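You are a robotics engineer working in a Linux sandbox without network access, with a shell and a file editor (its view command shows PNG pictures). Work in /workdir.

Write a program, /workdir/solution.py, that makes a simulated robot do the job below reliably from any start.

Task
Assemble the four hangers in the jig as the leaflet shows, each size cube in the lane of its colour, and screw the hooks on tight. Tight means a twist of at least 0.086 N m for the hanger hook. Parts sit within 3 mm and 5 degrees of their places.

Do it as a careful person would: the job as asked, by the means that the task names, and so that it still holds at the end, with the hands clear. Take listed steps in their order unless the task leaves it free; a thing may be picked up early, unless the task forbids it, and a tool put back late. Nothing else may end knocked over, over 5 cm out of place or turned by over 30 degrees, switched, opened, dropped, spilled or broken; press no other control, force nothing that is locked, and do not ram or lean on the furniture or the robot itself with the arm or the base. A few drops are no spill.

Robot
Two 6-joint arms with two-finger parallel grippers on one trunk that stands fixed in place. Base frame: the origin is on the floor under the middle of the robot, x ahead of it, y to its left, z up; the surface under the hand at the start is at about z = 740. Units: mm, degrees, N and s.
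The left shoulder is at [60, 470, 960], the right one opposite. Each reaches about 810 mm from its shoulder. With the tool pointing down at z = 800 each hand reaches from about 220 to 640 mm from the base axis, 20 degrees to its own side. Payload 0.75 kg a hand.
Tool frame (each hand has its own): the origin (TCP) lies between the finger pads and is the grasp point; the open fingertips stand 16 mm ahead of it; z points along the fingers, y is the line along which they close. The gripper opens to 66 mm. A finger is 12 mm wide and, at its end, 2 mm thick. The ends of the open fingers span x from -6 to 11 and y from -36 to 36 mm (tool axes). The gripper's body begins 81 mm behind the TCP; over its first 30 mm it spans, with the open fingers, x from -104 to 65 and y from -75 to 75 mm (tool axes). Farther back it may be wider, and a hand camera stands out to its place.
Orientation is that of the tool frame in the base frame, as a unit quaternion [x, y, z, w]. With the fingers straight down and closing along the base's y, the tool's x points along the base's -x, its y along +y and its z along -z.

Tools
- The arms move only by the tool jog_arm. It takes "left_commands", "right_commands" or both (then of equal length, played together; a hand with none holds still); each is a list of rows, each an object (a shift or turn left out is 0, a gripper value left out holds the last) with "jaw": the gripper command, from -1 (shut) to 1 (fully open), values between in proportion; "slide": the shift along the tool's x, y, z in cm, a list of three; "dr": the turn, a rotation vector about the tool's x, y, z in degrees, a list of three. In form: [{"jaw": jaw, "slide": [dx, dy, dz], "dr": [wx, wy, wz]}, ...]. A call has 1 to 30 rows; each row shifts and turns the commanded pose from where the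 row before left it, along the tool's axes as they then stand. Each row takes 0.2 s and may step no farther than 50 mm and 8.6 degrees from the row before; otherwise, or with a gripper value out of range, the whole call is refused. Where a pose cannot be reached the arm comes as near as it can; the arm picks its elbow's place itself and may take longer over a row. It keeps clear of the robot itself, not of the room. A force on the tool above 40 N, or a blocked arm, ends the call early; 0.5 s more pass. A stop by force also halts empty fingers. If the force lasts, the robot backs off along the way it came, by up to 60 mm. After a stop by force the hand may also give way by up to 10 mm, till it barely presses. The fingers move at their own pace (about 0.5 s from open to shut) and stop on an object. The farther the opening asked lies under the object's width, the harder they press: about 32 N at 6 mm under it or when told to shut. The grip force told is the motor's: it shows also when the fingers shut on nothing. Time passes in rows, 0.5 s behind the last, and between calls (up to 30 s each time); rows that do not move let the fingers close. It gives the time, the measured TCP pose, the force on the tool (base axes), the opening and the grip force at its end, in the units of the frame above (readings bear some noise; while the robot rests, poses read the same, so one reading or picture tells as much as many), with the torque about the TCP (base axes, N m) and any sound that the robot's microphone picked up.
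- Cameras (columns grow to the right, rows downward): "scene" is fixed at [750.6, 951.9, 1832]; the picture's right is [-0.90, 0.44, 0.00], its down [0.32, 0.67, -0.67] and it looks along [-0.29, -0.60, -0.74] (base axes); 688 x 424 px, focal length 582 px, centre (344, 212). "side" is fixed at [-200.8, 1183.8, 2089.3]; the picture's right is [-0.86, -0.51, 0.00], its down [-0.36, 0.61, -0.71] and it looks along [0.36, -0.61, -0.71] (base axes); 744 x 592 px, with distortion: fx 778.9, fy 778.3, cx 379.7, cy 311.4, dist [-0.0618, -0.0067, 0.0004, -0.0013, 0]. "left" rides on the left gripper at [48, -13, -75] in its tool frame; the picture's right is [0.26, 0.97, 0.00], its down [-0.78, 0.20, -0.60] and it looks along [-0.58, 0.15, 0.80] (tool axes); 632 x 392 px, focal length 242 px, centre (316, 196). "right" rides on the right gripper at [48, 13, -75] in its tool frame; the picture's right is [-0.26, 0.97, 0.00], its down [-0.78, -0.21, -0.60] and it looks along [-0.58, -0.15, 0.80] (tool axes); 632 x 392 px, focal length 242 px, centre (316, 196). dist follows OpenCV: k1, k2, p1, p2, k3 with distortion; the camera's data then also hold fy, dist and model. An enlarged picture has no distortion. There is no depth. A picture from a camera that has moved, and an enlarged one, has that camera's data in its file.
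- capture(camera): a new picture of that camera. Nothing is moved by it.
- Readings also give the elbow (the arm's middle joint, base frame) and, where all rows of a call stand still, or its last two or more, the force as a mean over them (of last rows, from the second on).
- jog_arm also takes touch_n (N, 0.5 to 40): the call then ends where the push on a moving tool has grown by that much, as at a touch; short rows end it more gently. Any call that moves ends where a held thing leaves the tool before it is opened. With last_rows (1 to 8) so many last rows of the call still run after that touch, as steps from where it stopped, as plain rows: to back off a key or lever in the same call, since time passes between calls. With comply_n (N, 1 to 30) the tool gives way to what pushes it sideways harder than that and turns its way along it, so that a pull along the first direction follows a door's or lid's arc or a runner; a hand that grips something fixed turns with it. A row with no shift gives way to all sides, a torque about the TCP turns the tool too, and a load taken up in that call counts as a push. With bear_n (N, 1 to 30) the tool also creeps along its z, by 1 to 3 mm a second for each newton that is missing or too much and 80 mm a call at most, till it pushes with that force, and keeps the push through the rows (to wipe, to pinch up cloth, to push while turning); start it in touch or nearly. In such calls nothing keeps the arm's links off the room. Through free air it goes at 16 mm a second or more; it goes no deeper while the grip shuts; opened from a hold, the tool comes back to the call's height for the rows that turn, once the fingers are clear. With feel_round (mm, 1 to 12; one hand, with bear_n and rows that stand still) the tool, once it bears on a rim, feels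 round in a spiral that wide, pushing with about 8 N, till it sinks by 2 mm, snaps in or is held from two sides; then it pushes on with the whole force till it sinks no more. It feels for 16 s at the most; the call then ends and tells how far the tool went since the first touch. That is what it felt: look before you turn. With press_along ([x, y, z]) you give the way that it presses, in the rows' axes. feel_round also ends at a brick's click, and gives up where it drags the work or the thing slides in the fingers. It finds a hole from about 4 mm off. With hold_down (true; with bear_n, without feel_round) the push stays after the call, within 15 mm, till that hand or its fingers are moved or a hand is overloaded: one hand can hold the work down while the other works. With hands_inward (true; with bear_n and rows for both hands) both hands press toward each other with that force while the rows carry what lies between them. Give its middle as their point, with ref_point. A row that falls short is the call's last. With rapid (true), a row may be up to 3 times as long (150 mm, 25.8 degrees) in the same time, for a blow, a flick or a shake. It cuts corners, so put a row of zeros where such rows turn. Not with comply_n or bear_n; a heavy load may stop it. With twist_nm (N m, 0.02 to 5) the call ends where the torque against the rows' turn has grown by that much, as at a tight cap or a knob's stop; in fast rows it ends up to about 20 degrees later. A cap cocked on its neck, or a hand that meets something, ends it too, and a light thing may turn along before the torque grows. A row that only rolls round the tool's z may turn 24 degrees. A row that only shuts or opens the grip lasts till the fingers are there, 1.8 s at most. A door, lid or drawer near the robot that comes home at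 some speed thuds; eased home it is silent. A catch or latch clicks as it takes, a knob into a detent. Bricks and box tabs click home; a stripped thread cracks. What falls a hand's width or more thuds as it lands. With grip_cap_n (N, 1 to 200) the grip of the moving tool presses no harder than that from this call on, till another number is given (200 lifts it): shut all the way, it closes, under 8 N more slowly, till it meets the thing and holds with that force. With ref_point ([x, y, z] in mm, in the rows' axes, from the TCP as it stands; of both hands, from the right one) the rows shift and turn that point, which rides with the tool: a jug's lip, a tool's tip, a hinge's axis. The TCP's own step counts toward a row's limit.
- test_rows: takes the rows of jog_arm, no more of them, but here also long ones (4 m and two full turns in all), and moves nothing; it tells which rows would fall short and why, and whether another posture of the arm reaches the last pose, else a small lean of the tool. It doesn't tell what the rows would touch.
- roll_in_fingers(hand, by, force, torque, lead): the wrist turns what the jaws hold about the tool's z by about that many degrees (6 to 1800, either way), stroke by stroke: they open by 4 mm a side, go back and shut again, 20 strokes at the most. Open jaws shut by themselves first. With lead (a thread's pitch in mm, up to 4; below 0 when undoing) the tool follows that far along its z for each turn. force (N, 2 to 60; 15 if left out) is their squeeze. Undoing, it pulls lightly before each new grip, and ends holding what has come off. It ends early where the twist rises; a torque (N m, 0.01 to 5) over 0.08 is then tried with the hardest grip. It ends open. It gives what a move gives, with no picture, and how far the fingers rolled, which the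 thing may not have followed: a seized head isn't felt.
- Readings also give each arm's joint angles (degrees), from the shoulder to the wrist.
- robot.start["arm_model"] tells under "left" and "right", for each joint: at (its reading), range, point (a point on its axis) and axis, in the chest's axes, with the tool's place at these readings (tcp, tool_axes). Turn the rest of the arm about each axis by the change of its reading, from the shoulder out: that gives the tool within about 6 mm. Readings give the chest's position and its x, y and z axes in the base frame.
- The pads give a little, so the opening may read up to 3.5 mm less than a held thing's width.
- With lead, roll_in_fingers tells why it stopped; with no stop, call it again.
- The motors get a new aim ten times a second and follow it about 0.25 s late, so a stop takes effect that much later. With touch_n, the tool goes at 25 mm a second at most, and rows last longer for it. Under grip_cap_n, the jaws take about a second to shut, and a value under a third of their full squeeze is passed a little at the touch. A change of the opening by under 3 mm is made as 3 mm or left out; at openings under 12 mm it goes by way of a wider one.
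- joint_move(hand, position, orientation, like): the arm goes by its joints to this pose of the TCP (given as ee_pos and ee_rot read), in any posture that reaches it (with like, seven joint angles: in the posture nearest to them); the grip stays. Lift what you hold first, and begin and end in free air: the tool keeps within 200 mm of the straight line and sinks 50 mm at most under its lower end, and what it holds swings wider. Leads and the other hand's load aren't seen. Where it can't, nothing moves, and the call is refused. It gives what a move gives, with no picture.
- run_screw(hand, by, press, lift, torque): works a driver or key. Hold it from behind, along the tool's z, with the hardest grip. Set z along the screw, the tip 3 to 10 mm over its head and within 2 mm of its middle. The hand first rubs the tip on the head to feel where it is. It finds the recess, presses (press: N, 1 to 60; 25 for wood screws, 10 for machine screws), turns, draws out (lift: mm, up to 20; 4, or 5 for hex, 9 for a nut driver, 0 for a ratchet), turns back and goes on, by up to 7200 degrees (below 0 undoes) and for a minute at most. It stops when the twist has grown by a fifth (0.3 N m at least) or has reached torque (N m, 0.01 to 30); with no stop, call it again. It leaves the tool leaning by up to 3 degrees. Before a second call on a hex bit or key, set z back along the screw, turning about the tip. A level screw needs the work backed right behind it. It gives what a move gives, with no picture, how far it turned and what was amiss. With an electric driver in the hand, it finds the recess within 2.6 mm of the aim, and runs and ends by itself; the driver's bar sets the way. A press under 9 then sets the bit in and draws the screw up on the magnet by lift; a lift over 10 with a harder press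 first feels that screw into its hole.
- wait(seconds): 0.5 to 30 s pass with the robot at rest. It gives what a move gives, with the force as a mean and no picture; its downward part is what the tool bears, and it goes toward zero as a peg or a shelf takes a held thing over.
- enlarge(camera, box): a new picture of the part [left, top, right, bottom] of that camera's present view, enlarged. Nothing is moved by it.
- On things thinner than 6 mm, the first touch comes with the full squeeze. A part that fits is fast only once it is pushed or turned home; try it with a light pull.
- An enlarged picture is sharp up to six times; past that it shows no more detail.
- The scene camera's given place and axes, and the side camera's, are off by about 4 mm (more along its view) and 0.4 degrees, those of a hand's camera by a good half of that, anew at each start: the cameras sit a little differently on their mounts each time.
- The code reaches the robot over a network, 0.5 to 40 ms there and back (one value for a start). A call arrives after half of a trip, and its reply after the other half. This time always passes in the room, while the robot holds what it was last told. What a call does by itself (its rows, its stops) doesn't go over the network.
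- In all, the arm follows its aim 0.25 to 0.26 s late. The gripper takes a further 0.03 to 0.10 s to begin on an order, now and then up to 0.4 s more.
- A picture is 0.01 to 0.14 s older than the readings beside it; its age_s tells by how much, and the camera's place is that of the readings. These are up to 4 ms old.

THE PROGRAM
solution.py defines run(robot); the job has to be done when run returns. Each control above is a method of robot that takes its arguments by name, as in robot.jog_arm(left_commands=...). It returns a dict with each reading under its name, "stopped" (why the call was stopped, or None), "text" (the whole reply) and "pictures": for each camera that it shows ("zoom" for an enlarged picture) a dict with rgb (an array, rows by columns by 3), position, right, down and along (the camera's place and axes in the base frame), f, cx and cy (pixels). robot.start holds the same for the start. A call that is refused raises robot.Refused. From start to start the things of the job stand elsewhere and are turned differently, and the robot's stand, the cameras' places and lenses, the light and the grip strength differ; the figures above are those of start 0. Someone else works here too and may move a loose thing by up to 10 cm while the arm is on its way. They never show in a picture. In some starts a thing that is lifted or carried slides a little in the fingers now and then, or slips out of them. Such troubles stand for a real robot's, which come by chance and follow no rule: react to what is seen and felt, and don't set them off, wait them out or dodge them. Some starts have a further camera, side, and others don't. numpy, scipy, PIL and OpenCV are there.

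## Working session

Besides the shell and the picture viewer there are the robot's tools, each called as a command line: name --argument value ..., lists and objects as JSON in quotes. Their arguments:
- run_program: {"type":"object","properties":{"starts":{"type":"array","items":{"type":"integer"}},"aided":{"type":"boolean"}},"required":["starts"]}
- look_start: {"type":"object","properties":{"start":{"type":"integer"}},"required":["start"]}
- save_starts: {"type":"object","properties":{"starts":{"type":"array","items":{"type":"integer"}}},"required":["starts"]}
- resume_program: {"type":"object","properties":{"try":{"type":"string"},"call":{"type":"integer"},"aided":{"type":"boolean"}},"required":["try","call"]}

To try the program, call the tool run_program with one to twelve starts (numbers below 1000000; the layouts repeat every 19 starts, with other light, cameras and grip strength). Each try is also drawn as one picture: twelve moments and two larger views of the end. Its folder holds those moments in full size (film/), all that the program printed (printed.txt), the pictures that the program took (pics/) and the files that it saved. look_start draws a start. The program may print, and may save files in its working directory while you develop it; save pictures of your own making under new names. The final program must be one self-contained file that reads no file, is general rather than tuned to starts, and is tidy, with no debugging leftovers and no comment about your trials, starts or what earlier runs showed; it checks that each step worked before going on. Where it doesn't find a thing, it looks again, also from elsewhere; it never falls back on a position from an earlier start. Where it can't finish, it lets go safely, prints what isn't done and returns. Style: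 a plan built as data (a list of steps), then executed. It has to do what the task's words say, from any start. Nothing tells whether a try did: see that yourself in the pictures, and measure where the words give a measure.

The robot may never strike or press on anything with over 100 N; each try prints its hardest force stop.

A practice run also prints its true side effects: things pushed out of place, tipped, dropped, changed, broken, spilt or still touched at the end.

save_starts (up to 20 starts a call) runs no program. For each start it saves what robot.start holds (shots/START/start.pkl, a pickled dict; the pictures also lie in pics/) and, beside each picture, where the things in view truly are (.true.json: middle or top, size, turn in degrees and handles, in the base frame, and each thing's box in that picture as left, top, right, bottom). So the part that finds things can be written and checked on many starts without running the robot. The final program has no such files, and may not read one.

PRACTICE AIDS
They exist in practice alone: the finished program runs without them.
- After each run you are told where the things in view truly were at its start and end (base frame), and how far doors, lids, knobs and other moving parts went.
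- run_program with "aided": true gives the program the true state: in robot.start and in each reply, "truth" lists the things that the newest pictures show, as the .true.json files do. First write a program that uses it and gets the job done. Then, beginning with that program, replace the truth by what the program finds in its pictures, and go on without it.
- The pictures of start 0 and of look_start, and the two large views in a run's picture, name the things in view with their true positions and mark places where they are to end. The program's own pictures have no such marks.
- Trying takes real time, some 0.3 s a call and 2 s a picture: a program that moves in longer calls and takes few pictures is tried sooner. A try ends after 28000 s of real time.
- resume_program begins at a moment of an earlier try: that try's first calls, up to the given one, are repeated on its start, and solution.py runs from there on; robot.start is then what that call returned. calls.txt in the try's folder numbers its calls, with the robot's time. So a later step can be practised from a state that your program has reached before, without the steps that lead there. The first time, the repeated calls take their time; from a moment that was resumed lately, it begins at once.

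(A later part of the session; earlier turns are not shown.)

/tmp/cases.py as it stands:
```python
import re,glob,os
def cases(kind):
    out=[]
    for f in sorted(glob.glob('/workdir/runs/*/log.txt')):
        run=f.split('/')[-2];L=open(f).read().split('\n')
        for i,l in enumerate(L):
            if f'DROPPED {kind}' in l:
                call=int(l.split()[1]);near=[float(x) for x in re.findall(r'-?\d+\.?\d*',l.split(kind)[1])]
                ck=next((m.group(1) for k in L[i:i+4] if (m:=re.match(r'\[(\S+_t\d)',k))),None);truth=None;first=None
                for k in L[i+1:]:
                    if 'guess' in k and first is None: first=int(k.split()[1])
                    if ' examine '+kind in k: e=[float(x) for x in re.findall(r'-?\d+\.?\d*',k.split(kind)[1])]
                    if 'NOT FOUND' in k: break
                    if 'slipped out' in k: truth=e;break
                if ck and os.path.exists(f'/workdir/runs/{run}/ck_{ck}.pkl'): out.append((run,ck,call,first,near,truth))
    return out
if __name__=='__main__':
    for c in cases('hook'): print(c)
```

```bash
cd /workdir; cat src/80_job.py; cat dev/full.py; cat dev/lib.py
```

```text
# ---------------------------------------------------------------- the job

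class Job:
    """The things that the steps of the plan do."""

    HEIGHTS = {'bar': 0, 'yoke': BAR_TOP, 'cube': YOKE_TOP + 8, 'hook': CUBE_TOP}

    def __init__(self, robot):
        self.cell = Cell(robot)
        self.eyes = Eyes(self.cell)
        self.hands = Hands(self.cell, self.eyes)
        self.failed = []        # legs that ended in trouble

    def place(self, kind, colour):
        return self.cell.jig.pose @ pose(p=(LANES[colour], 0, self.HEIGHTS[kind]))

    def goals(self, kind, colour):
        return [self.place(kind, colour) @ A for A in (spins(24) if kind == 'hook' else HANDLING[kind].alike)]

    def far_first(self, arm):
        return sorted(COLOURS, key=lambda colour: -np.linalg.norm(self.place('bar', colour)[:3, 3] - arm.shoulder))

    def loose(self, kind, colour):
        return [part for part in self.cell.loose() if part.kind == kind and part.colour in ('', colour)]

    def bring_jig_in_reach(self):
        """Turns the jig a little, if the right arm cannot work well in its far lane."""
        arm, jig = self.cell.right, self.cell.jig
        pivot = apply(jig.pose, (0, -77 * np.sign(apply(inv(jig.pose), arm.shoulder)[1]), 0))
        turned = wrap(yaw_of(jig.pose) - self.cell.jig_yaw)
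        costs = {angle: far_lane_cost(arm, turned_about(jig.pose, pivot, angle)) + abs(angle) / (12 * RAD) + 0.8 * (angle != 0)
                 for angle in np.array([0, -8, 8, -12, 12, -16, 16, -19, 19]) * RAD if not angle or abs(turned + angle) < 20 * RAD}
        angle = min(costs, key=costs.get)
        log('jig costs', np.array(list(costs.values())))
        if angle:
            self.hands.swing_jig(arm, pivot, angle)
            self.eyes.measure_jig()

    def stops(self, part, colour):
        """Places where the part can change grip on its way."""
        if part.kind in ('cube', 'hook'):
            return [(T, 'ground') for T in resting_places(self.cell, part) if gap(T, part.pose)[0] > 25]
        stops = [(T, 'air') for T in meeting_places()]
        if part.kind == 'bar':
            stops += [(self.place('bar', other), 'slot') for other in COLOURS if other != colour and not self.cell.hangers[other]]
        return stops

    def choose(self, kind, colour):
        """The part to bring next, and its first leg. One that is held or lies astray goes first, unless it is buried."""
        cell, goals = self.cell, self.goals(kind, colour)
        parts = self.loose(kind, colour)
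        for part in parts:
            part.pose = cell.rested(part)
        held = [part for part in parts if any(arm.load is part for arm in cell.arms)]
        free = [part for part in parts if not cell.buried(part)]
        for group in [held] if held else [[part for part in free if part.astray], free, parts]:
            legs = [(first_leg(cell, part, goals, self.failed), part) for part in group]
            if not any(leg and leg.cost < 4 for leg, _ in legs):
                legs = [(first_leg(cell, part, goals, self.failed, self.stops(part, colour)), part) for part in group]
            if any(leg for leg, _ in legs):
                return min((pair for pair in legs if pair[0]), key=lambda pair: pair[0].cost)
        for part in [part for part in parts if part.astray and not held][:1]:
            self.eyes.lose(part)
        raise Trouble(f'no grip takes the {kind} to its place')

    def seat(self, part, colour):
        """If the part sits in its place in that lane, its ideal pose there; else None."""
        goals = [raised(T, THREAD * (part.kind == 'hook')) for T in self.goals(part.kind, colour)]
        goal = min(goals, key=lambda T: gap(T, part.pose)[1])
        distance, angle = gap(goal, part.pose)
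        return goal if distance < 6 and angle < HANDLING[part.kind].skew * RAD else None

    def carry(self, leg, part, hanger):
        """Does one leg, and looks whether the part has stayed where it was left."""
        self.hands.take(leg, part)
        if leg.end == 'air':
            return self.hands.hold_out(leg.arm, leg.goal)
        if leg.end == 'ground':
            self.hands.set_down(leg.arm, leg.goal)
            there = self.eyes.measure(leg.arm, part, (1.5, 1.5, 1.5, 1.5, 1.5, 2 if leg.grip.fine else 8))
        else:
            self.hands.mount(leg.arm, leg.goal, hanger)
            part.pose = raised(part.pose, THREAD * (part.kind == 'hook'))
            there = self.eyes.stays(leg.arm, part, hanger)
        if not there:
            log('   NOT THERE')
            self.eyes.lose(part)

    def fit(self, kind, colour):
        """Brings a part of that kind to its place on the hanger in the lane of that colour."""
        cell, hanger = self.cell, self.cell.hangers[colour]
        for _ in range(7):
            for part in self.loose(kind, colour):
                if (seat := self.seat(part, colour)) is not None:
                    part.pose, part.astray, hanger[kind] = seat, False, part
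            if kind in hanger:
                return
            if not self.loose(kind, colour):
                if not self.eyes.seek(kind, colour, cell.jig.place):
                    raise Missing(f'no loose {kind} is to be seen')
                continue
            leg, part = self.choose(kind, colour)
            log(f'{kind} {colour}: {leg.arm.side} from {leg.start[:3, 3]} to {leg.goal[:3, 3]} {leg.end} tilt', round(math.acos(-(leg.start @ leg.grip.pose)[2, 2]) / RAD), round(math.acos(-(leg.goal @ leg.grip.pose)[2, 2]) / RAD), 'cost', round(leg.cost, 2), '' if leg.grip.fine else f'ROUGH {apply(leg.grip.pose, TIP)} {leg.grip.width}')
            self.failed.append(leg)
            self.carry(leg, part, hanger)
            self.failed.remove(leg)
        raise Trouble(f'the {kind} does not stay in its place')

    def tighten(self, colour):
        """Screws the hook of that lane on tight, with the cube square under it. A hook that has come off is set on again."""
        arm, hanger, lead = self.cell.right, self.cell.hangers[colour], 0.0
        self.fit('hook', colour)
        for tries_left in reversed(range(4)):
            if not self.hands.screw(arm, hanger['hook'], colour):
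                self.eyes.lose(hanger.pop('hook'))
                raise Trouble('the hook was not on its stud')
            skew = self.eyes.skew(hanger['cube'])
            if abs(skew) < (3 if tries_left > 1 else 4) * RAD:
                return
            if tries_left:
                lead = np.clip(lead / 2 - 0.4 * skew, -4 * RAD, 4 * RAD) if abs(skew) < 12 * RAD else 0.0
                self.hands.slacken(arm, hanger['hook'], colour)
                self.hands.square(hanger['cube'], lead)
        raise Trouble('the cube does not stay square')

    def free_hands(self):
        for arm, release in product(self.cell.arms, (self.hands.put_back, self.hands.put_back, self.hands.put_down)):
            if arm.load:
                try:
                    release(arm)
                except Trouble as trouble:
                    print(f'trouble: {trouble}')
                    log('TROUBLE freeing', trouble)

    def recover(self):
        """After trouble, sets down what is still held and makes sure of the jig."""
        self.free_hands()
        if self.cell.unknown not in self.cell.things:
            self.eyes.measure_jig()

    def park(self):
        self.free_hands()
        for arm in sorted(self.cell.arms, key=lambda arm: abs(arm.tcp[1, 3])):
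            self.cell.park(arm)


# ---------------------------------------------------------------- the plan

ATTEMPTS = 7


@dataclass
class Step:
    what: str
    act: Callable
    lane: str = ''      # the colour of the hanger that it works on; without one, all later steps depend on it


def preparation(job):
    return [Step('find the jig and calibrate the arms on it', job.cell.calibrate),
            Step('find the parts', job.eyes.survey),
            Step('bring the jig within reach', job.bring_jig_in_reach)]


def assembly(job):
    """The steps of the leaflet: all bars, all yokes, all size cubes, then the hooks. Each arm works towards itself."""
    steps = []
    for kind, arm in (('bar', job.cell.left), ('yoke', job.cell.right), ('cube', job.cell.left), ('hook', job.cell.right)):
        for colour in job.far_first(arm):
            steps.append(Step(f'fit the {kind} in the {colour} lane', partial(job.fit, kind, colour), colour))
            if kind == 'hook':
                steps.append(Step(f'screw the hook tight in the {colour} lane', partial(job.tighten, colour), colour))
    return steps


def attempt(job, act, recover=True):
    """Tries something till it works, and tells whether it did."""
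    for count in range(ATTEMPTS):
        try:
            if count and recover:
                job.recover()
            act()
            return True
        except (Trouble, job.cell.robot.Refused, ValueError) as trouble:
            print(f'trouble: {trouble}')
            log('TROUBLE', trouble); trouble_hook(job, trouble, count)
        except Missing as trouble:
            print(f'trouble: {trouble}')
            break
    return False


def execute(job, steps):
    """Does the steps in order, but for those that depend on one that failed. Gives the steps that are not done."""
    undone = []
    for step in steps:
        if any(failed.lane in ('', step.lane) for failed in undone):
            undone.append(step)
        elif not attempt(job, step.act):
            undone.append(step)
            attempt(job, job.free_hands, recover=False)
    return undone


def run(robot):
    job = Job(robot)
    undone = [step.what for step in execute(job, preparation(job))]
    undone += ['assemble the hangers'] if undone else [step.what for step in execute(job, assembly(job))]
    if not attempt(job, job.park, recover=False):
        undone.append('clear the hands away')
    print('\n'.join(f'not done: {what}' for what in undone) or 'done: four hangers assembled, hooks tight')
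# dev: whole pipeline with checkpoints; INJECT = {kind: share of the carry at which the jaws open}
STATE={}
import builtins
def print(*a,**k):
    if k or not str(a[0]).startswith('trouble'): builtins.print(*a,**k)
def short(step):
    w=step.what.split()
    return {'find':'calibrate' if w[2]=='jig' else 'survey','bring':'jig'}.get(w[0]) or ('screw' if w[0]=='screw' else w[2])+'_'+step.lane
def upgrade(job):
    C=job.cell
    if not hasattr(C,'jig_yaw'): C.jig_yaw=yaw_of(C.jig.pose)
    if not hasattr(job.hands,'turns'): job.hands.turns=dict.fromkeys(COLOURS,0.)
    if not hasattr(job,'failed'): job.failed=[]
    for A in C.arms:
        if not hasattr(A,'range'): A.range=A.limits-A.SPARE
        if not hasattr(A,'gains'): A.gains=1.0
        if not hasattr(A,'grip'): A.grip=A.source=None
def trouble_hook(job,e,count):
    import traceback
    robot=ROBOT[0]
    if not isinstance(e,Trouble): log('ERROR',traceback.format_exc())
    scene(robot,min(job.cell.arms,key=lambda A:A.tcp[2,3]).tcp[:3,3]-30*UP,3)
    checkpoint(f"{STATE['name']}_t{count}",(job,STATE['done']),robot)
def injector(job,plan):
    import random
    C=job.cell;travel=Cell.travel;rnd=random.Random(int(ROBOT[0].n)+len(plan))
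    def bad(self,arm,goal):
        key=STATE['name']
        if arm.load and key in plan:
            share=plan.pop(key);path=self.route(arm,goal);arm.wish=arm.q.copy();arm.drift[:]=0
            rows=arm.rows(path[:max(1,int(len(path)*share))]);rows[-1]=dict(rows[-1],jaw=arm.grip.opening/33-1)
            try: arm.play(rows+[{}]*2)
            except Trouble as e: pass
            arm.slipped=True;log('DROPPED',arm.load.kind,(arm.tcp@arm.hold)[:3,3]);raise Trouble('injected drop')
        travel(self,arm,goal)
    Cell.travel=bad
def run(robot):
    if RESUME:
        (job,done),robot=restore(RESUME,robot);ROBOT[0]=robot;upgrade(job)
    else: robot=ROBOT[0]=Counting(robot);job=Job(robot);done=[]
    stop,*drops=STOP.split(',');STATE['done']=done
    if drops==['random']:
        import random
        r=random.Random(int(robot.start['pictures']['left']['rgb'].sum()))
        plan={f'{k}_{r.choice(COLOURS)}':r.uniform(.2,1) for k in HANDLING};log('plan',plan);injector(job,plan);drops=[]
    if drops: injector(job,{d.split('=')[0]:float(d.split('=')[1]) for d in drops})
    failed=set();first=RESUME and '_t' in RESUME.split('/')[-1]
    for stage in(preparation,assembly):
        for step in stage(job):
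            name=STATE['name']=short(step)
            if name in done or step.lane in failed: continue
            if stop and name.startswith(stop): return
            if first: first=False;attempt(job,job.recover,False)
            if execute(job,[step]):
                print('FAILED',name);log('FAILED',name);failed.add(step.lane)
                if not step.lane or drops: return
                continue
            done.append(name);checkpoint(name,(job,done),robot)
    attempt(job,job.park,False)
    verdict(job);scene(robot,job.cell.jig.place+60*UP,4)
    import resource
    print('END t',robot.t,'failed',failed,'MB',resource.getrusage(0).ru_maxrss//1024)
import glob,pickle,json,sys,time,os
from PIL import Image
for _f in sorted(glob.glob('/workdir/src/*.py')): exec(compile(open(_f).read(),_f,'exec'))
np.set_printoptions(precision=2,suppress=True,linewidth=180)
def loadpic(p):
    c=json.load(open(p[:-4]+'.json'));c['rgb']=np.array(Image.open(p).convert('RGB'));return c
def overlay(view,items,scale=1,gamma=1):
    im=cv2.resize((255*(view.rgb[...,::-1]/255)**gamma).astype(np.uint8),None,fx=scale,fy=scale,interpolation=cv2.INTER_CUBIC)
    for it in items:
        pieces,T=it[:2];col=it[2] if len(it)>2 else (255,0,255)
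        P,n,o=outline(view,pieces,T,5/scale);P=P[~Obstacles([view.fingers]).hide(view.eye,apply(T,P))]
        for p in view.project(apply(T,P)): cv2.circle(im,tuple(np.round((p+.5)*scale-.5).astype(int)),0 if scale<2 else 1,col,-1)
    return im
def sheet(ims,out,cols=3):
    ims=list(ims);h=max(i.shape[0] for i in ims);w=max(i.shape[1] for i in ims)
    S=np.zeros((h*((len(ims)+cols-1)//cols),w*cols,3),np.uint8)
    for k,i in enumerate(ims): S[k//cols*h:k//cols*h+i.shape[0],k%cols*w:k%cols*w+i.shape[1]]=i
    cv2.imwrite(out,S)
def view_of(s):
    return View(dict(rgb=s['rgb'],f=s['f'],cx=s['c'][0],cy=s['c'][1]),s['pose'],Thing('f',s['tcp'],pieces=finger_pieces(s['opening']+(1.5 if 1<s['opening']<17 else 0))))
def shots(run): return pickle.load(open(f'/workdir/runs/{run}/shots.pkl','rb'))
def rectify(v,T,xs,ys,res=.5):
    X,Y=np.meshgrid(np.arange(*xs,res),np.arange(*ys,res));P=apply(T,np.stack([X,Y,0*X],-1))
    im=sample(v.rgb,v.project(P));im[v.depth(P)<10]=0;return im[::-1,:,::-1].astype(np.uint8).copy()
def ticks(im,xs,ys,res,step=10):
    H=im.shape[0]
    for x in range(int(math.ceil(xs[0]/step))*step,int(xs[1]),step):
        for y in range(int(math.ceil(ys[0]/step))*step,int(ys[1]),step):
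            p=(int(round((x-xs[0])/res)),H-1-int(round((y-ys[0])/res)));cv2.circle(im,p,1,(255,0,255) if x%50 or y%50 else (255,255,0),-1)
            if x%50==0 and y%50==0: cv2.putText(im,f'{x},{y}',(p[0]+2,p[1]-2),0,.35,(255,0,0),1)
    return im
def shape_fit(sets,make,p0,names=None,spread=(3,1,3,3,4,3),rounds=3,show=True):
    """sets: list of (list of sights, H) ; make(p)->pieces. Joint fit of shape parameters and one nudge per set."""
    p=np.array(p0,float)
    for it in range(rounds):
        rowsA=[];rowsb=[];xs=[];info=[]
        for k,(sights,H) in enumerate(sets):
            pcs=[q.moved(H) for q in make(p)];f=track(sights,pcs,spread);xs.append(f.nudge);info.append(f)
            for s in sights:
                v=s.view;T=nudged(s.pose,f.nudge)
                P,n,pa=outline(v,pcs,T,3);ok=~Obstacles([v.fingers,*s.screens]).hide(v.eye,apply(T,P));P,n,pa=P[ok],n[ok],pa[ok]
                if len(P)<5: continue
                px=v.project(apply(T,P));per=v.f/v.depth(apply(T,P))
                off,st=steps_across(v,px,n,pa,np.maximum(.6*per,2.5));j=np.argmax(st*np.exp(-.5*(off/np.maximum(.3*per,1)[:,None])**2),1)
                off=off[np.arange(len(j)),j];st=st[np.arange(len(j)),j]
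                J=slopes(lambda y:(v.project(apply(nudged(s.pose,y),P))*n).sum(1),f.nudge)
                Jp=np.zeros((len(P),len(p)))
                for a in range(len(p)):
                    q=p.copy();q[a]+=.1;P2,n2,pa2=outline(v,[u.moved(H) for u in make(q)],T,.7);px2=v.project(apply(T,P2))
                    d=np.linalg.norm(px[:,None]-px2[None],axis=2)+100*(n@n2.T<.8)+100*(pa[:,None]!=pa2[None]);m=d.argmin(1)
                    Jp[:,a]=((px2[m]-px)*n).sum(1)/.1*(d.min(1)<8)
                w=np.sqrt(st/(1+(off/np.maximum(.15*per,.7))**2))/.7
                A=np.zeros((len(P),len(p)+6*len(sets)));A[:,:len(p)]=Jp;A[:,len(p)+6*k:len(p)+6*k+6]=J
                rowsA.append(A*w[:,None]);rowsb.append(off*w)
        sp=np.r_[np.ones(len(p)),np.tile(np.array(spread)*[1,1,1,RAD,RAD,RAD],len(sets))]/2
        A=np.vstack(rowsA+[np.diag(1/sp)]);b=np.r_[np.concatenate(rowsb),np.r_[p0-p,-np.concatenate(xs)]/sp]
        d=np.linalg.lstsq(A,b,rcond=None)[0];p=p+d[:len(p)];sd=np.sqrt(np.diag(np.linalg.inv(A.T@A)))[:len(p)]*2
        if show: print(it,p,'+-',sd,'rms',np.sqrt(np.mean((b-A@d)**2)).round(2))
    for f in info: print('   ',f.nudge[:3],f.nudge[3:]/RAD,round(f.share,2))
    return p,info
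def held_set(ss):
    return [Sight(view_of(s),s['tcp']@pose(p=(2.5,0,11))) for s in ss],inv(pose(p=(2.5,0,11)))@ss[0]['hold']
def fits(run):
    out={}
    with open(f'/workdir/runs/{run}/fits.pkl','rb') as f:
        while True:
            try: r=pickle.load(f)
            except EOFError: return out
            r['run']=run;out[r['n']]=r
def unfold(r):
    P=lambda ps:[Piece(*p) for p in ps];S=[]
    for s in r['sights']:
        v=View(dict(rgb=cv2.imread(f"/workdir/runs/{r['run']}/fit_{s['file']}"),f=s['f'],cx=s['c'][0],cy=s['c'][1]),s['cam'],Thing('f',s['fingers'][0],pieces=P(s['fingers'][1])))
        S.append((LabelSight if s['label'] else Sight)(v,s['pose'],[Thing(k,T,pieces=p and P(p)) for k,T,p in s['screens']]))
    return S,P(r['pieces']),r['spread']
def draw(s,pcs,x,text='',before=True):
    v=s.view;im=v.rgb[...,::-1].astype(np.uint8).copy()
    for y,col in ((0*x,(255,200,0)),(x,(255,0,255)))[0 if before else 1:]:
        T=nudged(s.pose,y);P=apply(T,outline(v,pcs,T,5)[0])
        if len(P):
            for p in v.project(P[~Obstacles([v.fingers,*s.screens]).hide(v.eye,P)]): cv2.circle(im,tuple(np.round(p).astype(int)),1,col,-1)
    cv2.putText(im,text,(4,385),0,.6,(0,255,255),2);return im
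def show(run,ns,out='/tmp/s.png',cols=3,most=2,redo=False):
    F=fits(run);ims=[]
    for n in ns:
        r=F[n];S,pcs,sp=unfold(r);x,sh=r['nudge'],r['share']
        if redo: f=track(S,pcs,sp);x,sh=f.nudge,f.share
        ims+=[draw(s,pcs,x,f"{n} {r['who']} {sh:.2f}") for s in [s for s in S if type(s)==Sight][:most]]
    sheet(ims,out,cols)
def load_ck(path):
    import types
    m=types.ModuleType('<run_path>');m.__dict__.update(globals());sys.modules['<run_path>']=m
    class U(pickle.Unpickler):
        def persistent_load(s,p): return None
    (job,done),n,start=U(open('/workdir/runs/'+path,'rb')).load()
    if not hasattr(job,'failed'): job.failed=[]
    if job.cell.bench: job.cell.bench.pieces=SHAPES['bench']
    return job
def scouts(run):
    out=[]
    with open(f'/workdir/runs/{run}/scouts.pkl','rb') as f:
        while True:
            try: r=pickle.load(f)
            except EOFError: return out
            v=View(dict(rgb=r['rgb'],f=r['f'],cx=r['c'][0],cy=r['c'][1]),r['pose'],Thing('f',r['tcp'],pieces=finger_pieces(r['opening'])));v.call=r['call'];out.append(v)
log=lambda *a:print(*a)
def kabsch(a,b):
    ca,cb=a.mean(0),b.mean(0);U,_,V=np.linalg.svd((b-cb).T@(a-ca));R=U@np.diag([1,1,np.linalg.det(U@V)])@V;return pose(R,cb-R@ca)
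def kind_of(pcs): return {7:'bar',15:'yoke',3:'cube',11:'hook'}.get(len(pcs))
def carries(run):
    F=fits(run);out=[];last=None
    for n,r in F.items():
        if r['who'] in('<genexpr>','check_hold','<listcomp>') and len(r['pieces']) in (7,15,3,11) and r['spread'][1]==.7:
            if last and last['call']==r['call']: continue
            if not last or any(F[k]['who']=='measure' for k in range(last['n'],n)): out.append([])
            out[-1].append(r);last=r
    return out
def hold_of(r):
    S,pcs,_=unfold(r);k=kind_of(pcs);tcp=S[0].view.fingers.pose
    return k,S,tcp,inv(tcp)@S[0].pose@kabsch(np.concatenate([p.corners for p in SHAPES[k]]),np.concatenate([p.corners for p in pcs])),pcs[0].paint
```

```bash
cd /workdir; cat src/60_plan.py; python3 /tmp/cases.py
```

```text
# ---------------------------------------------------------------- choosing grips

TIP = np.array([2.5, 0.0, 16.0])        # the middle of the fingertips, in the tool frame
STEEPEST = 63 * RAD
LIFT, HEADROOM = 25.0, 17.0             # off the ground; above a stud before coming down
SHIFTS = {stem: [pose(rot_z(side * (9 if stem else 2) * RAD), -6 * UP) for side in (-1, 1)] for stem in (False, True)}


def astride(point, R, depth):
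    """The tool pose with these axes at which the fingertips reach that far beyond the point."""
    return pose(R, point + depth * R[:, 2] - R @ TIP)


def backed(T, distance):
    """The hand drawn back between its pads' planes, halfway between its own axis and straight up."""
    return shifted(T, distance * unit(UP - T[2, 1] * T[:3, 1] - T[:3, 2]))


@dataclass(eq=False)
class Grip:
    """A way to hold a part."""
    pose: np.ndarray        # of the tool, in the part's frame
    width: float            # between the pads
    opening: int            # of the jaws, on the way in and out
    cost: float = 0.0
    stem: bool = False      # the pads lie on a round stem along the part's z
    fine: bool = True       # sure enough for fitting the part


@dataclass
class Handling:
    """How a kind of part is taken and set down."""
    grips: list
    alike: list             # turns that leave the part as it was
    hover: float            # from how far the hand comes in
    entry: float            # how far above its place the part meets the stud or slot
    lead: tuple             # the point of the part that meets it
    play: float             # how far off that may be
    slide: float            # how far the part may slide in the fingers and still be carried
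    skew: float             # by how many degrees it may seem turned when it is in place


HANDLING = {
    'bar': Handling([Grip(astride((0, 0, 72), hand_axes(h, t), 8), 5, 24, 0.6 * math.sin(h) ** 2, True)
                     for h in degrees(0, 170, 10) for t in degrees(0, 60, 7.5)],
                    spins(2), 50, BLOCK_TOP, (0, 0, 0), 1.0, 16, 5),
    'yoke': Handling([Grip(astride((0, -y, z), hand_axes(90 * RAD, t), 9), 14, 32, (y - 15) ** 2 / 2000)
                      for y, z in ((15, 47), (30, 43), (45, 36), (60, 30)) for t in degrees(-30, 60, 5)]
                     + [Grip(A @ astride((0, -90, 15), hand_axes(90 * RAD, t), 8), 14, 32, 3, fine=False)
                        for A in spins(2) for t in degrees(0, 60, 15)],
                     spins(2), 50, STUD_TOP - BAR_TOP - 34, (0, 0, 34), 0.9, 9, 5),
    'cube': Handling([Grip(astride((0, 0, 0), hand_axes(0, t), 3.5), 16, 27) for t in degrees(-175, 180, 5)]
                     + [Grip(astride((0, 0, 0), rot_x(side * 90 * RAD) @ hand_axes(0, t), 3.5), 16, 27)
                        for side in (-1, 1) for t in degrees(0, 80, 10)],
                     spins(4), 50, STUD_TOP - YOKE_TOP, (0, 0, -8), 0.9, 5, 6),
    'hook': Handling([Grip(astride((0, 0, 9), hand_axes(h, t), 4), 13, 28, 0, True)
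                      for h in (0, math.pi) for t in degrees(-30, 55, 5)]
                     + [Grip(astride((0, 0, 8), hand_axes(h, t), 2.5), 13, 28, 1.5, True)
                        for h in degrees(90, 270, 180) for t in degrees(35, 60, 5)],
                     spins(1), 85, STUD_TOP - CUBE_TOP, (0, 0, 0), 1.0, 6, 18),
}


def pinches(part):
    """Where and along which line a part can be pinched, in its own frame; how thick it is there, and what that costs."""
    X, Y = np.eye(3)[:2]
    if part.kind == 'cube':
        return [((0, 0, 0), part.pose[:3, :3].T @ rot_z(a) @ Y, 19.5, 0) for a in degrees(0, 165, 15)]
    if part.kind == 'hook':
        return ([((0, 0, 8), rot_z(a) @ Y, 13, 0) for a in degrees(0, 150, 30)]
                + [(p, line, 3.7, 2) for p, way in zip(*skeleton(HOOK_WIRE[2:], 12)) for line in (Y, np.cross(way, Y))])
    if part.kind == 'bar':
        return ([((0, y, 6), line, width, abs(y) / 60) for y in (-85, -55, -25, 25, 55, 85) for line, width in ((X, 14), (UP, 12))]
                + [((0, 0, 45), line, 5, 1.5) for line in (X, Y)])
    middles = [np.c_[np.zeros(5), side * YOKE[1:6, 0], YOKE[1:6, 1:].mean(1)] for side in (-1, 1)]
    return [((a + b) / 2, line, width, abs(b[1]) / 60) for row in middles for a, b in zip(row, row[1:])
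            for line, width in ((X, 14), (unit(np.cross(b - a, X)), 23))]


def rough_grips(part, room):
    """Grips that suit the way the part lies, only for bringing it somewhere better."""
    own, grips = Obstacles([part]), []
    for point, line, width, cost in pinches(part):
        across, opening = part.pose[:3, :3] @ line, round(width + 15)
        down = unit(across[2] * across - UP)
        for side, tilt in product((-1, 1), degrees(-60, 60, 10 if part.kind == 'cube' else 15)) if abs(across[2]) < 0.75 else ():
            R = rot_of(tilt * across) @ np.c_[np.cross(side * across, down), side * across, down]
            for depth in (7, 5, 3.5, 2):
                T = astride(apply(part.pose, point), R, depth)
                points = apply(T, hand_points(opening))
                if own.clearance(points, 2) > 1.5 and room.clearance(points, 1) > 0.7:
                    flip = pose(rot_z(math.pi * (part.kind == 'yoke' and point[1] < 0)))      # to the end that fine grips leave free
                    grips.append(Grip(flip @ inv(part.pose) @ T, width, opening, cost + 2 / depth, fine=False))
                    break
    return grips


def reach_cost(arm, T, *near):
    """What it costs the arm to bring the tool to T, and from there to some poses nearby."""
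    tilt = math.acos(np.clip(-T[2, 2], -1, 1))
    postures = []
    for X in (T, *near):
        q = arm.joints(X) if tilt < STEEPEST else None
        if q is None or postures and abs(q - postures[0]).max() > 45 * RAD:
            return math.inf
        postures.append(q)
    return 1.5 * max(map(arm.strain, postures)) + 0.4 * (tilt / STEEPEST) ** 2


def squeeze_cost(room, T, opening, hover):
    """What it costs to bring the open hand in to T past the obstacles. The fingertips may brush the ground."""
    points = apply(T, hand_points(opening))
    fingers, body = points[:-len(HAND_BODY)], points[-len(HAND_BODY):]
    body_room = room.clearance(body, 20)
    if body_room < 6 or room.clearance(fingers + 1.3 * UP, 2) < 1.5:
        return math.inf
    way = [room.clearance(fingers + 5 * UP, 7)] + [room.clearance(apply(backed(T, share * hover), hand_points(opening)), 7)
                                                   for share in (0.3, 0.6)]
    return math.inf if min(way) < 1.5 else 2 * (1 - body_room / 20) ** 2 + 3 * (1 - min(way) / 7) ** 2


def grip_cost(arm, grip, poses, rise, hover, room=None, like=None):
    """The least cost of the grip with the part at one of the poses, and that pose.

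    With like, the part is brought from that pose: turning costs extra, and it may have shifted in the fingers."""
    best, costs = (math.inf, None), []
    for P in poses:
        T = P @ grip.pose
        costs.append(grip.cost / 2 + reach_cost(arm, T, backed(T, hover), raised(T, rise)) if T[2, 2] < 0 else math.inf)
        if like is not None and costs[-1] < math.inf and any(arm.joints(P @ A @ grip.pose, arm.range) is None for A in SHIFTS[grip.stem]):
            costs[-1] += 3
        if like is not None and costs[-1] < math.inf:
            costs[-1] += 0.5 * max(gap(P, like)[1] - math.pi / 2, 0)
    for cost, k in sorted(zip(costs, range(len(poses)))):
        if room and cost < best[0]:
            cost += squeeze_cost(room, poses[k] @ grip.pose, grip.opening, hover)
        if cost < best[0]:
            best = cost, poses[k]
    return best


def clashes(holds):
    """For each pair of an arm and a grip with each other one: zero if both can hold the part at once, else infinity."""
    points = np.array([apply(grip.pose, np.concatenate([hand_points(40)[::6] - back * UP for back in (0, 40)])) for _, grip in holds])
    boxes = [box(*spans) for spans in HAND_BOXES] + [box((-12, 14), (-30, 30), (-15, 16)), box((-28, 28), (-55, 55), (-80, -15))]
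    rooms = {grip: Obstacles([fixture(grip.pose, *boxes)]) for _, grip in holds}
    apart = {grip: room.distances(points.reshape(-1, 3)).reshape(len(holds), -1).min(1) > 12 for grip, room in rooms.items()}
    free = np.array([apart[grip] & [arm is not other for other, _ in holds] for arm, grip in holds])
    return np.where(free & free.T, 0, math.inf)


@dataclass(eq=False)
class Leg:
    """One carry: an arm takes the part, lying at start, with a grip, lifts it by rise and leaves it at goal."""
    arm: Arm
    grip: Grip
    start: np.ndarray
    rise: float
    goal: np.ndarray
    end: str                # 'place', 'slot', 'ground', or 'air' for the other hand to take it
    cost: float             # of the whole way, later legs included


def first_leg(cell, part, goals, failed, stops=()):
    """The first leg of the cheapest way to one of the goals, by way of stops (pose and end) where the grip may change.

    Grips like those that have failed more than once cost extra."""
    how, room, rise = HANDLING[part.kind], cell.scenery(part), cell.way_out(part)
    givers = [arm for arm in cell.arms if arm.load is part]
    crowd = cell.obstacles(cell.other(givers[0]), part) if givers else room

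    def at_start(arm, grip):
        poses = [part.pose @ A for A in how.alike if arm not in givers]
        cost, T = grip_cost(arm, grip, poses, rise * (not givers), how.hover, crowd)
        gaps = [gap(T @ grip.pose, leg.start @ leg.grip.pose) for leg in failed if leg.arm is arm and cost < math.inf]
        return cost + max(sum(ramp(angle, 40 * RAD, 0) for distance, angle in gaps if distance < 25) - 1, 0), T

    rough = [hold for hold in product(cell.arms, rough_grips(part, crowd))] if stops and not givers else []
    starts = {hold: at_start(*hold) for hold in [*product(cell.arms, how.grips), *rough]}
    rough = sorted((hold for hold in rough if starts[hold][0] < math.inf), key=lambda hold: starts[hold][0])[:120]
    holds = [*product(cell.arms, how.grips), *rough]

    def station(poses, end):
        headroom = {'place': how.entry, 'slot': how.entry, 'ground': LIFT, 'air': -HEADROOM}[end] + HEADROOM
        found = [grip_cost(arm, grip, poses * (grip.fine or end in ('ground', 'air')), headroom, how.hover, room, starts[arm, grip][1])
                 for arm, grip in holds]
        return np.array([cost for cost, _ in found]), [(T, end) for _, T in found]

    to_go, targets = station(goals, 'place')
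    stations = [station([T] if end == 'air' else [T @ A for A in how.alike], end) for T, end in stops]
    clash = clashes(holds) if any(end == 'air' for _, end in stops) else None
    for _ in range(3):
        for costs, ends in stations:
            onward = costs + to_go
            via = costs + 1.5 + ((clash + onward).min(1) if ends[0][1] == 'air' else onward.min())
            targets = [new if better else old for new, old, better in zip(ends, targets, via < to_go)]
            to_go = np.minimum(via, to_go)
    totals = to_go + 1.5 + [starts[hold][0] for hold in holds]
    best = int(np.argmin(totals))
    return Leg(*holds[best], starts[holds[best]][1], rise, *targets[best], totals[best]) if totals[best] < math.inf else None


def resting_places(cell, part):
    """Poses on free, level ground: for each way to turn the part, some that both arms reach and one handy for each arm."""
    upright = degrees(0, 359 / len(HANDLING[part.kind].alike), 15 if part.kind == 'cube' else 45)
    rolls = {'cube': (90,), 'hook': (-94.6, 94.6)}.get(part.kind, ()) * bool(part.pose[2, 2] < 0.8)
    turns = [rot_z(a) for a in upright] + [rot_z(a) @ rot_x(roll * RAD) for roll in rolls for a in degrees(0, 330, 30)]
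    spots = cell.ground(apply(cell.bench.pose, [(x, y, 0) for x in (-238, -185, -145, -50, 30) for y in range(-420, 100, 40)]))
    shared = sorted(spots, key=lambda p: max(np.linalg.norm(p - arm.shoulder) for arm in cell.arms) + 0.5 * abs(p[0] - 380))
    handy = [sorted(spots, key=lambda p: np.linalg.norm(p[:2] - (440, arm.shoulder[1] / 2))) for arm in cell.arms]
    room = cell.scenery(part)

    def free(R, spots):
        shape = part_points(part.kind) @ R.T
        for spot in spots:
            T = pose(R, spot - shape[:, 2].min() * UP)
            halo = (T[:3, 3] + shape[:, None] + ring(8, 0, 4)).reshape(-1, 3)
            if (np.ptp(cell.ground(halo)[:, 2]) == 0 and apply(inv(cell.bench.pose), halo)[:, 0].min() > -258
                    and room.clearance(halo + 5 * UP, 5) > 4.5):
                yield T

    return [T for R in turns for T in [*islice(free(R, shared), 0, 5, 2), *(T for row in handy for T in islice(free(R, row), 1))]]


def meeting_places():
    """Poses above the jig at which a bar or a yoke can go from hand to hand."""
    turns = [(yaw, roll) for yaw in (60, 90, 120) for roll in (-55, -35, 0, 35, 55)] + [(0, 0), (0, 35), (0, -35)]
    return [pose(rot_z(yaw * RAD) @ rot_y(roll * RAD), (460, 0, 910)) @ A for yaw, roll in turns for A in spins(2)]


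def loop_top(hook):
    return hook.place + (LOOP_TOP - 0.4) * UP


def fork_pose(top, heading, tilt, roll):
    """The hand astride the top of a hook's loop, which lies on the axis of the last joint."""
    R = hand_axes(heading, tilt, roll)
    return pose(R, top - 5 * R[:, 2])


def fork_stance(arm, top, room=None):
    """Cost, heading and tilt of the best stance from which the hand can roll a hook to and fro."""
    best = (math.inf, 0, 0)
    for tilt, turn in product(degrees(0, 45, 5), degrees(-45, 45, 15)):
        heading = arm.bearing(top) + turn
        poses = [fork_pose(top, heading, tilt, roll) for roll in degrees(-140, 140, 28)]
        cost = max(reach_cost(arm, T, backed(T, 35)) for T in (poses[0], poses[-1])) + 0.5 * tilt ** 2
        if cost >= best[0] or abs(arm.joints(poses[0])[5] - arm.joints(poses[-1])[5]) < math.pi:
            continue        # the last joint would have to go past its end
        if room:
            free = min(room.clearance(arm.points(T, 66), 20) for T in poses)
            cost += math.inf if free < 5 else 2 * (1 - free / 20) ** 2
        best = min(best, (cost, heading, tilt))
    return best


def side_pinch(arms, cube, room):
    """The arm and the tool pose, from the side, that pinch a cube at this pose under its hook most easily."""
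    def cost(arm, T):
        way = [T @ pose(p=-back * UP) for back in (0, 20, 40, 60)]
        return reach_cost(arm, *way) + max(squeeze_cost(room, X, 27, 0) for X in way)

    poses = [cube @ A @ astride((0, 0, 1), hand_axes(0, side * tilt), 3.5)
             for A in spins(4) for side in (-1, 1) for tilt in degrees(40, 60, 5)]
    options = [(cost(arm, T), arm, T) for arm, T in product(arms, poses)]
    least, arm, T = min(options, key=lambda option: option[0])
    if least == math.inf:
        raise Trouble('there is no room to square the cube')
    return arm, T


def far_lane_cost(arm, jig):
    """What the hardest lane costs the arm that sets the yokes and the hooks, with the jig at this pose."""
    lane = max((jig @ pose(p=(x, 0, 0)) for x in LANES.values()), key=lambda T: np.linalg.norm(T[:3, 3] - arm.shoulder))

    def least(kind, height, count, rise):
        how, poses = HANDLING[kind], [raised(lane, height) @ A for A in spins(count)]
        return min(grip_cost(arm, grip, poses, rise, how.hover)[0] for grip in how.grips)

    return (least('yoke', BAR_TOP, 2, 60) + least('hook', CUBE_TOP, 24, 25)
            + fork_stance(arm, apply(lane, (0, 0, CUBE_TOP + LOOP_TOP)))[0])
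('042_start104', 'hook_red_t0', 774, 792, [520.15, -89.7, 875.94], [505.51, -162.11, 770.84, 0.06, -0.86, 0.51, 0.59, 651.0])
('042_start108', 'hook_red_t0', 1259, 1277, [469.94, -281.32, 939.54], [469.55, -321.04, 751.79, 0.0, 0.01, 1.0, 0.63, 585.0])
('042_start111', 'hook_red_t0', 1431, 1449, [377.09, -132.85, 873.56], [381.92, -158.12, 770.71, 0.58, -0.79, 0.2, 0.56, 413.0])
('042_start97', 'hook_green_t0', 959, 977, [426.76, -210.1, 903.07], None)
('042_start98', 'hook_red_t1', 1330, 1348, [362.18, -24.89, 885.99], None)
('055_start410', 'hook_blue_t0', 771, 789, [565.35, -25.48, 875.82], None)
('055_start411', 'hook_yellow_t0', 1036, 1054, [388.19, -3.3, 869.74], [403.0, -58.81, 771.63, -0.08, 0.97, 0.24, 0.59, 673.0])
('055_start412', 'hook_blue_t0', 839, 857, [497.41, -259.31, 879.23], [490.03, -278.29, 757.98, -0.2, 0.98, 0.05, 0.55, 510.0])
('055_start414', 'hook_yellow_t0', 1119, 1138, [444.98, -67.37, 866.4], [463.77, -93.11, 768.78, 0.63, -0.32, 0.7, 0.62, 702.0])
('055_start415', 'hook_green_t0', 1128, 1146, [509.9, -145.7, 870.05], [491.59, -257.07, 757.07, 0.47, -0.88, 0.05, 0.59, 485.0])
('055_start416', 'hook_yellow_t0', 1467, 1485, [431.39, -32.4, 872.17], [457.26, -126.19, 797.45, -0.05, 0.92, -0.39, 0.51, 608.0])
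('055_start417', 'hook_blue_t0', 726, 744, [560.7, -0.34, 895.84], None)
('055_start418', 'hook_yellow_t0', 1022, 1040, [364.66, -275.61, 839.95], [365.25, -259.61, 760.54, 0.54, 0.83, -0.1, 0.55, 769.0])
('055_start420', 'hook_blue_t0', 1183, 1201, [357.29, -292.62, 814.29], None)
```

```bash
cd /workdir; cat src/15_shapes.py; sed -n 1,120p src/30_sight.py
```

```text
# ---------------------------------------------------------------- shapes

COLOURS = ('red', 'yellow', 'green', 'blue')
LANES = dict(zip(COLOURS, (-105.0, -35.0, 35.0, 105.0)))    # across the jig; its y runs along the lanes
SIZES = dict(zip(COLOURS, ('2Y', '4Y', '6Y', '8Y')))
LABELS = np.array([[-119.85, -58.75, 0], [-49.75, -59.0, 0], [20.4, -58.25, 0], [90.5, -58.15, 0]])
TABLE_Z, TRAY_Z, FLOOR_Z = 740.0, 752.0, 766.2
BLOCK_TOP = 24.0        # this and the next heights are above the jig's floor
BAR_TOP, YOKE_TOP, CUBE_TOP, STUD_TOP = 12.0, 70.0, 86.0, 94.0
LOOP_TOP, THREAD, PITCH = 73.0, 4.5, 0.8        # of a hook: the middle of its topmost wire, how far it screws down


@dataclass
class Piece:
    """A convex piece of a thing: the hull of its corners, padded by a radius."""
    corners: np.ndarray
    radius: float = 0.0
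    paint: str = ''

    def moved(self, T):
        return Piece(apply(T, self.corners), self.radius, self.paint)


def box(x, y, z, radius=0.0, paint=''):
    corners = np.array([[a, b, c] for a in x for b in y for c in z], float)
    return Piece(corners - radius * np.sign(corners - corners.mean(0)), radius, paint)


def rod(a, b, radius, paint='chrome'):
    return Piece(np.array([a, b], float), radius, paint)


def ring(radius, z, sides=24):
    a = np.arange(sides) * 2 * math.pi / sides
    return np.c_[radius * np.cos(a), radius * np.sin(a), np.full(sides, z)]


YOKE = np.array([[0, 34, 58], [13, 32.3, 58], [30, 30, 54], [52, 20.2, 44.2], [75, 10, 34], [97.5, 0, 24],
                 [121, 0, 13.5], [125, 0, 9]])      # along it, underside, top
HOOK_WIRE = [(0, 0, 18), (0, 0, 27.4)] + [(20.4 * math.cos(a), 0, 52.3 + 20.4 * math.sin(a))
                                          for a in (35.3 * np.arange(8) - 56) * RAD]


def yoke_pieces():
    return [Piece(np.array([[x, side * s[0], z] for x in (-7, 7) for s in pair for z in s[1:]]), 0, 'wood')
            for side in (-1, 1) for pair in zip(YOKE, YOKE[1:])] + [Piece(ring(3.2, 58), 0, 'hole')]


def cube_pieces(colour=''):
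    return [box((-8, 8), (-8, 8), (-8, 8), 1.45, colour), Piece(ring(3.2, 8), 0, 'hole'), Piece(ring(3.2, -8)[::-1], 0, 'hole')]


def hook_pieces():
    return ([Piece(np.r_[ring(6.5, 0), ring(6.5, 14.8)], 0, 'chrome'), Piece(np.r_[ring(6.5, 14.8), ring(3, 18)], 0, 'cone')]
            + [rod(a, b, 1.83) for a, b in zip(HOOK_WIRE, HOOK_WIRE[1:])])


def bench_pieces():
    """The table, the tray with its racks, the leaflet and the bin, from the middle of the bars' rack."""
    racks = [box((-102, 102), (y + 103 * side, y + 135 * side), (TRAY_Z, TRAY_Z + 14))
             for y in (0, -606) for side in (-1, 1)]
    leaflet = [box((118 + 0.5 * rise, 330), (-590, -125), (TABLE_Z, TABLE_Z + rise + 27)) for rise in range(0, 270, 27)]
    return [box((-212, 103), (-744, 138), (TABLE_Z - 20, TRAY_Z)), box((-258, 700), (-950, 600), (0, TABLE_Z)),
            box((-10, 400), (-950, -768), (TABLE_Z, 812)), box((-258, 700), (-1000, -945), (0, 1500))] + racks + leaflet


def jig_pieces():
    gaps = [-124.5] + [x + d for x in LANES.values() for d in (-7.5, 7.5)] + [124.5]
    ends = [box(x, y, (0, BLOCK_TOP)) for side in (-1, 1)
            for x, y in [((-124.5, 124.5), (127 * side, 134 * side))]
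            + [(pair, (104 * side, 126 * side)) for pair in zip(gaps[::2], gaps[1::2])]]
    return [box((-128, 128), (-135, 135), (TRAY_Z - FLOOR_Z, 0))] + ends


# A part's origin is on its axis, at its foot; a cube's is in its middle.
SHAPES = {
    'bar': [box((-7, 7), (y - 29, y + 29), (0, BAR_TOP), 2.2, 'wood') for y in np.linspace(-96, 96, 5)]
           + [rod((0, 0, BAR_TOP), (0, 0, STUD_TOP - 10), 2.5),
              Piece(np.r_[ring(2.5, STUD_TOP - 10), ring(2.5, STUD_TOP)], 0, 'thread')],
    'yoke': yoke_pieces(),
    'cube': cube_pieces(),
    'hook': hook_pieces(),
    'jig': jig_pieces(),
    'bench': bench_pieces(),
}
PATCHES = [box((x - 21, x + 21), (30, 90), (0,), 0, colour) for colour, x in LANES.items()]
STICKERS = [box((x - 7, x + 7), (y - 11, y + 11), (0,), 0, 'label') for x, y, _ in LABELS]
TRAY = [box((-212, 103), (y, y + 63), (TABLE_Z, TRAY_Z), 0, 'tray') for y in range(-744, 138, 63)] + SHAPES['bench'][4:8]


def grid(x, y, z, spacing):
    axes = [np.linspace(*span, 2 + int((span[1] - span[0]) / spacing)) for span in (x, y, z)]
    points = np.stack(np.meshgrid(*axes), -1).reshape(-1, 3)
    return points[((points == points.min(0)) | (points == points.max(0))).any(1)]


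def finger_section(back):
    """A finger's extent along the tool's x, and outward from the pad's tip, that far behind its end."""
    return (max(-3 - 0.35 * back, -28), min(7.5 + 0.28 * back, 28)), (0.1 * back, min(2 + 0.42 * back, 27))


def finger_pieces(opening):
    backs = (0, 2, 4, 7, 10, 14, 19, 25, 32, 40, 50, 62, 75)
    slices = [(finger_section(b)[0], (0.1 * a, finger_section(b)[1][1]), (16 - b, 16 - a)) for a, b in zip(backs, backs[1:])]
    return [box(x, side * (opening / 2 + np.array(y)), z) for side in (-1, 1)
            for x, y, z in slices + [((-28, 24), (7, 48), (-80, -50))]]


@lru_cache(None)
def hand_points(opening):
    """Points on the fingers and on the body of a hand, in the tool frame."""
    fingers = [(x, side * (opening / 2 + y), 16 - back) for side in (-1, 1)
               for back in (0, 4, 9, 15, 22, 30, 40, 52, 64, 76, 88)
               for x in np.linspace(*finger_section(back)[0], 3 + back // 12) for y in finger_section(back)[1]]
    return np.r_[fingers, HAND_BODY]


HAND_BOXES = [((-24, 26), (-78, 78), (-114, -79)), ((28, 67), (-25, 25), (-96, -72)),
              ((-106, -40), (-24, 24), (-135, -79)), ((-38, 38), (-34, 34), (-235, -130))]
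HAND_BODY = np.concatenate([grid(*spans, spacing) for spans, spacing in zip(HAND_BOXES, (17, 14, 24, 26))])


@lru_cache(None)
def part_points(kind):
    """Points on a part, in its own frame."""
    points = []
    for piece in SHAPES[kind]:
        low, high = piece.corners.min(0) - piece.radius, piece.corners.max(0) + piece.radius
        points.append(piece.corners if kind in ('yoke', 'hook') else grid(*zip(low, high), 16))
    return np.unique(np.concatenate(points), axis=0)


@dataclass(eq=False)
class Thing:
    kind: str
    pose: np.ndarray
    colour: str = ''
    pieces: list = None
    astray: bool = False        # it has fallen or been moved, and may lie anyhow

    def __post_init__(self):
        self.pieces = self.pieces or (cube_pieces(self.colour) if self.colour else SHAPES[self.kind])

    @property
    def place(self):
        return self.pose[:3, 3]


def fixture(T, *pieces):
    return Thing('fixture', T, pieces=list(pieces))


class Obstacles:
    """The boxes round the pieces of some things."""

    def __init__(self, things):
        found = [(thing.pose, piece.corners.min(0) - piece.radius, piece.corners.max(0) + piece.radius)
                 for thing in things for piece in thing.pieces]
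        self.axes = np.array([T[:3, :3] for T, _, _ in found])
        self.middles = np.array([apply(T, (low + high) / 2) for T, low, high in found])
        self.halves = np.array([(high - low) / 2 for _, low, high in found])

    def local(self, points, chosen=slice(None)):
        return (points[None] - self.middles[chosen, None]) @ self.axes[chosen]

    def distances(self, points, enough=40.0):
        """How far each point is from the nearest box; below zero if it is inside."""
        low, high = points.min(0) - enough, points.max(0) + enough
        spans = np.einsum('bij,bj->bi', abs(self.axes), self.halves)
        near = ((self.middles + spans > low) & (self.middles - spans < high)).all(1)
        beyond = abs(self.local(points, near)) - self.halves[near, None]
        return (np.linalg.norm(np.maximum(beyond, 0), axis=2) + np.minimum(beyond.max(2), 0)).min(0, initial=enough)

    def clearance(self, points, enough=40.0):
        return self.distances(points, enough).min()

    def passage(self, eye, points):
        """Where the lines from the eye to the points enter and leave each box, as shares of their lengths."""
        start = self.local(eye[None])
        way = self.local(points) - start + 1e-9
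        a, b = (-self.halves[:, None] - start) / way, (self.halves[:, None] - start) / way
        return np.minimum(a, b).max(2), np.maximum(a, b).min(2)

    def hide(self, eye, points):
        """Which of the points cannot be seen from the eye."""
        enter, leave = self.passage(eye, points)
        return ((enter < leave) & (leave > 0) & (enter < 1 - 2 / np.linalg.norm(points - eye, axis=1))).any(0)


# ---------------------------------------------------------------- pictures

class View:
    """A picture with the true pose of its camera, and the fingers that stand in it."""

    def __init__(self, picture, T, fingers=None, gains=1.0):
        rgb = np.asarray(picture['rgb'], np.float32)
        self.rgb = np.minimum(rgb * (gains + (1 - gains) * ramp(rgb, 215, 255)), 255).astype(np.float32)
        self.f, self.centre = picture['f'], np.array([picture['cx'], picture['cy']]) - 0.5
        self.size = np.array(self.rgb.shape[1::-1])
        self.pose, self.fingers = T, fingers
        self.layers = {}

    @property
    def eye(self):
        return self.pose[:3, 3]

    def depth(self, points):
        return (points - self.eye) @ self.pose[:3, 2]

    def project(self, points):
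        seen = (points - self.eye) @ self.pose[:3, :3]
        return seen[..., :2] / np.maximum(seen[..., 2:], 1) * self.f + self.centre

    def rays(self, pixels):
        flat = (np.asarray(pixels, float) - self.centre) / self.f
        return np.concatenate([flat, np.ones_like(flat[..., :1])], -1) @ self.pose[:3, :3].T

    def shows(self, pixels, border=0):
        return ((pixels > border) & (pixels < self.size - 1 - border)).all(-1)

    def hit(self, pixels, z):
        """Where the pixels' rays meet the level plane at height z."""
        rays = self.rays(pixels)
        return self.eye + rays * ((z - self.eye[2]) / np.minimum(rays[..., 2:], -1e-3))

    def layer(self, name, make):
        if name not in self.layers:
            self.layers[name] = make()
        return self.layers[name]

    def blurred(self, sigma):
        return self.layer(sigma, lambda: cv2.GaussianBlur(self.rgb, (0, 0), sigma))

    def tint(self, paint):
        return self.layer(paint, lambda: tint(self.blurred(0.7), paint))


def white_balance(view):
    """The gains that take a camera's colour cast out of its pictures, with the dark fingers as the reference."""
    mask = np.zeros(view.rgb.shape[:2], np.uint8)
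    for piece in view.fingers.pieces:
        cv2.fillConvexPoly(mask, cv2.convexHull(view.project(apply(view.fingers.pose, piece.corners)).astype(np.int32)), 1)
    pixels = view.rgb[mask > 0]
    grey = pixels[pixels.sum(1) < np.percentile(pixels.sum(1), 55)].mean(0)
    return (np.array([1.08, 1, 0.935]) * grey[1] / grey) ** 0.8


def look(arm, target=None, span=None):
    """A picture by the arm's camera; with a target, enlarged to show span (mm) round it."""
    picture, whole = None, arm.whole_view
    if target is not None:
        seen = apply(inv(arm.tcp @ arm.lens), target)
        size = np.array(whole['rgb'].shape[1::-1])
        half = size / 2 * np.clip(span * whole['f'] / max(seen[2], 1) / size[1], 1 / 6, 1)
        middle = np.clip(seen[:2] / max(seen[2], 1) * whole['f'] + [whole['cx'], whole['cy']], half, size - half)
        if half[0] < 0.45 * size[0]:
            frame = np.r_[middle - half, middle + half].tolist()
            picture = arm.robot.enlarge(camera=arm.side, box=frame)['pictures']['zoom']
    picture = picture or arm.robot.capture(camera=arm.side)['pictures'][arm.side]
    return View(picture, arm.tcp @ arm.lens, arm.fingers(arm.tcp), arm.gains)


def tint(rgb, colour):
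    """How strongly the pixels lean to a colour: about 0.4 or more for the colour itself, about 0 for all else."""
    r, g, b = np.moveaxis(rgb, -1, 0)
    lean = {'red': lambda: np.minimum(r - g, r - 2.5 * g + 1.5 * b),
            'yellow': lambda: np.minimum(r - b, g - b - 1.3 * (r - g)),
            'green': lambda: g - np.maximum(r, b),
            'blue': lambda: b - np.maximum(r, g)}[colour]()
    return np.maximum(lean, 0) / (rgb.max(-1) + 30)


def likeness(rgb, paint):
    """From 0 to 1: how much the pixels look like pale wood, or like one of the colours."""
    if paint in COLOURS:
        return ramp(tint(rgb, paint), 0.08, 0.28)
    r, g, b = np.moveaxis(rgb, -1, 0)
    hue = ramp((g - b) / (r + 25), 0.05, 0.14) * ramp((g - b) / (np.maximum(r - b, 0) + 6), 0.33, 0.48) * ramp(r - g, -12, -2)
    return np.maximum(hue, 0.7 * ramp(np.minimum(r, g), 235, 250))


def shades(rgb):
    """Brightness and colour, on scales on which a clear edge is a step of about one."""
    r, g, b = np.moveaxis(np.log(rgb + 14), -1, 0)
    return np.stack([(r + g + b) * 0.8, (r - g) * 5, (g - b) * 5], -1)


def sample(image, pixels):
    flat = pixels.reshape(len(pixels), -1, 2).astype(np.float32)
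    return cv2.remap(image, flat[..., 0], flat[..., 1], cv2.INTER_LINEAR).reshape(pixels.shape[:-1] + image.shape[2:])


# ---------------------------------------------------------------- fitting shapes to pictures

STEPS = 6       # kept as candidates for each point of an outline


def outline(view, pieces, T, spacing=4.0):
    """Points on the outline of the pieces (in their frame), its outward normals in the picture, and their paints."""
    eye = apply(inv(T), view.eye)
    rims = []
    for piece in pieces:
        world, first = apply(T, piece.corners), piece.corners[:3]
        if view.depth(world).min() < 15 or (
                piece.paint == 'hole' and unit(np.cross(*np.diff(first, axis=0))) @ unit(eye - first[0]) < 0.2):
            continue
        pixels = view.project(world)
```

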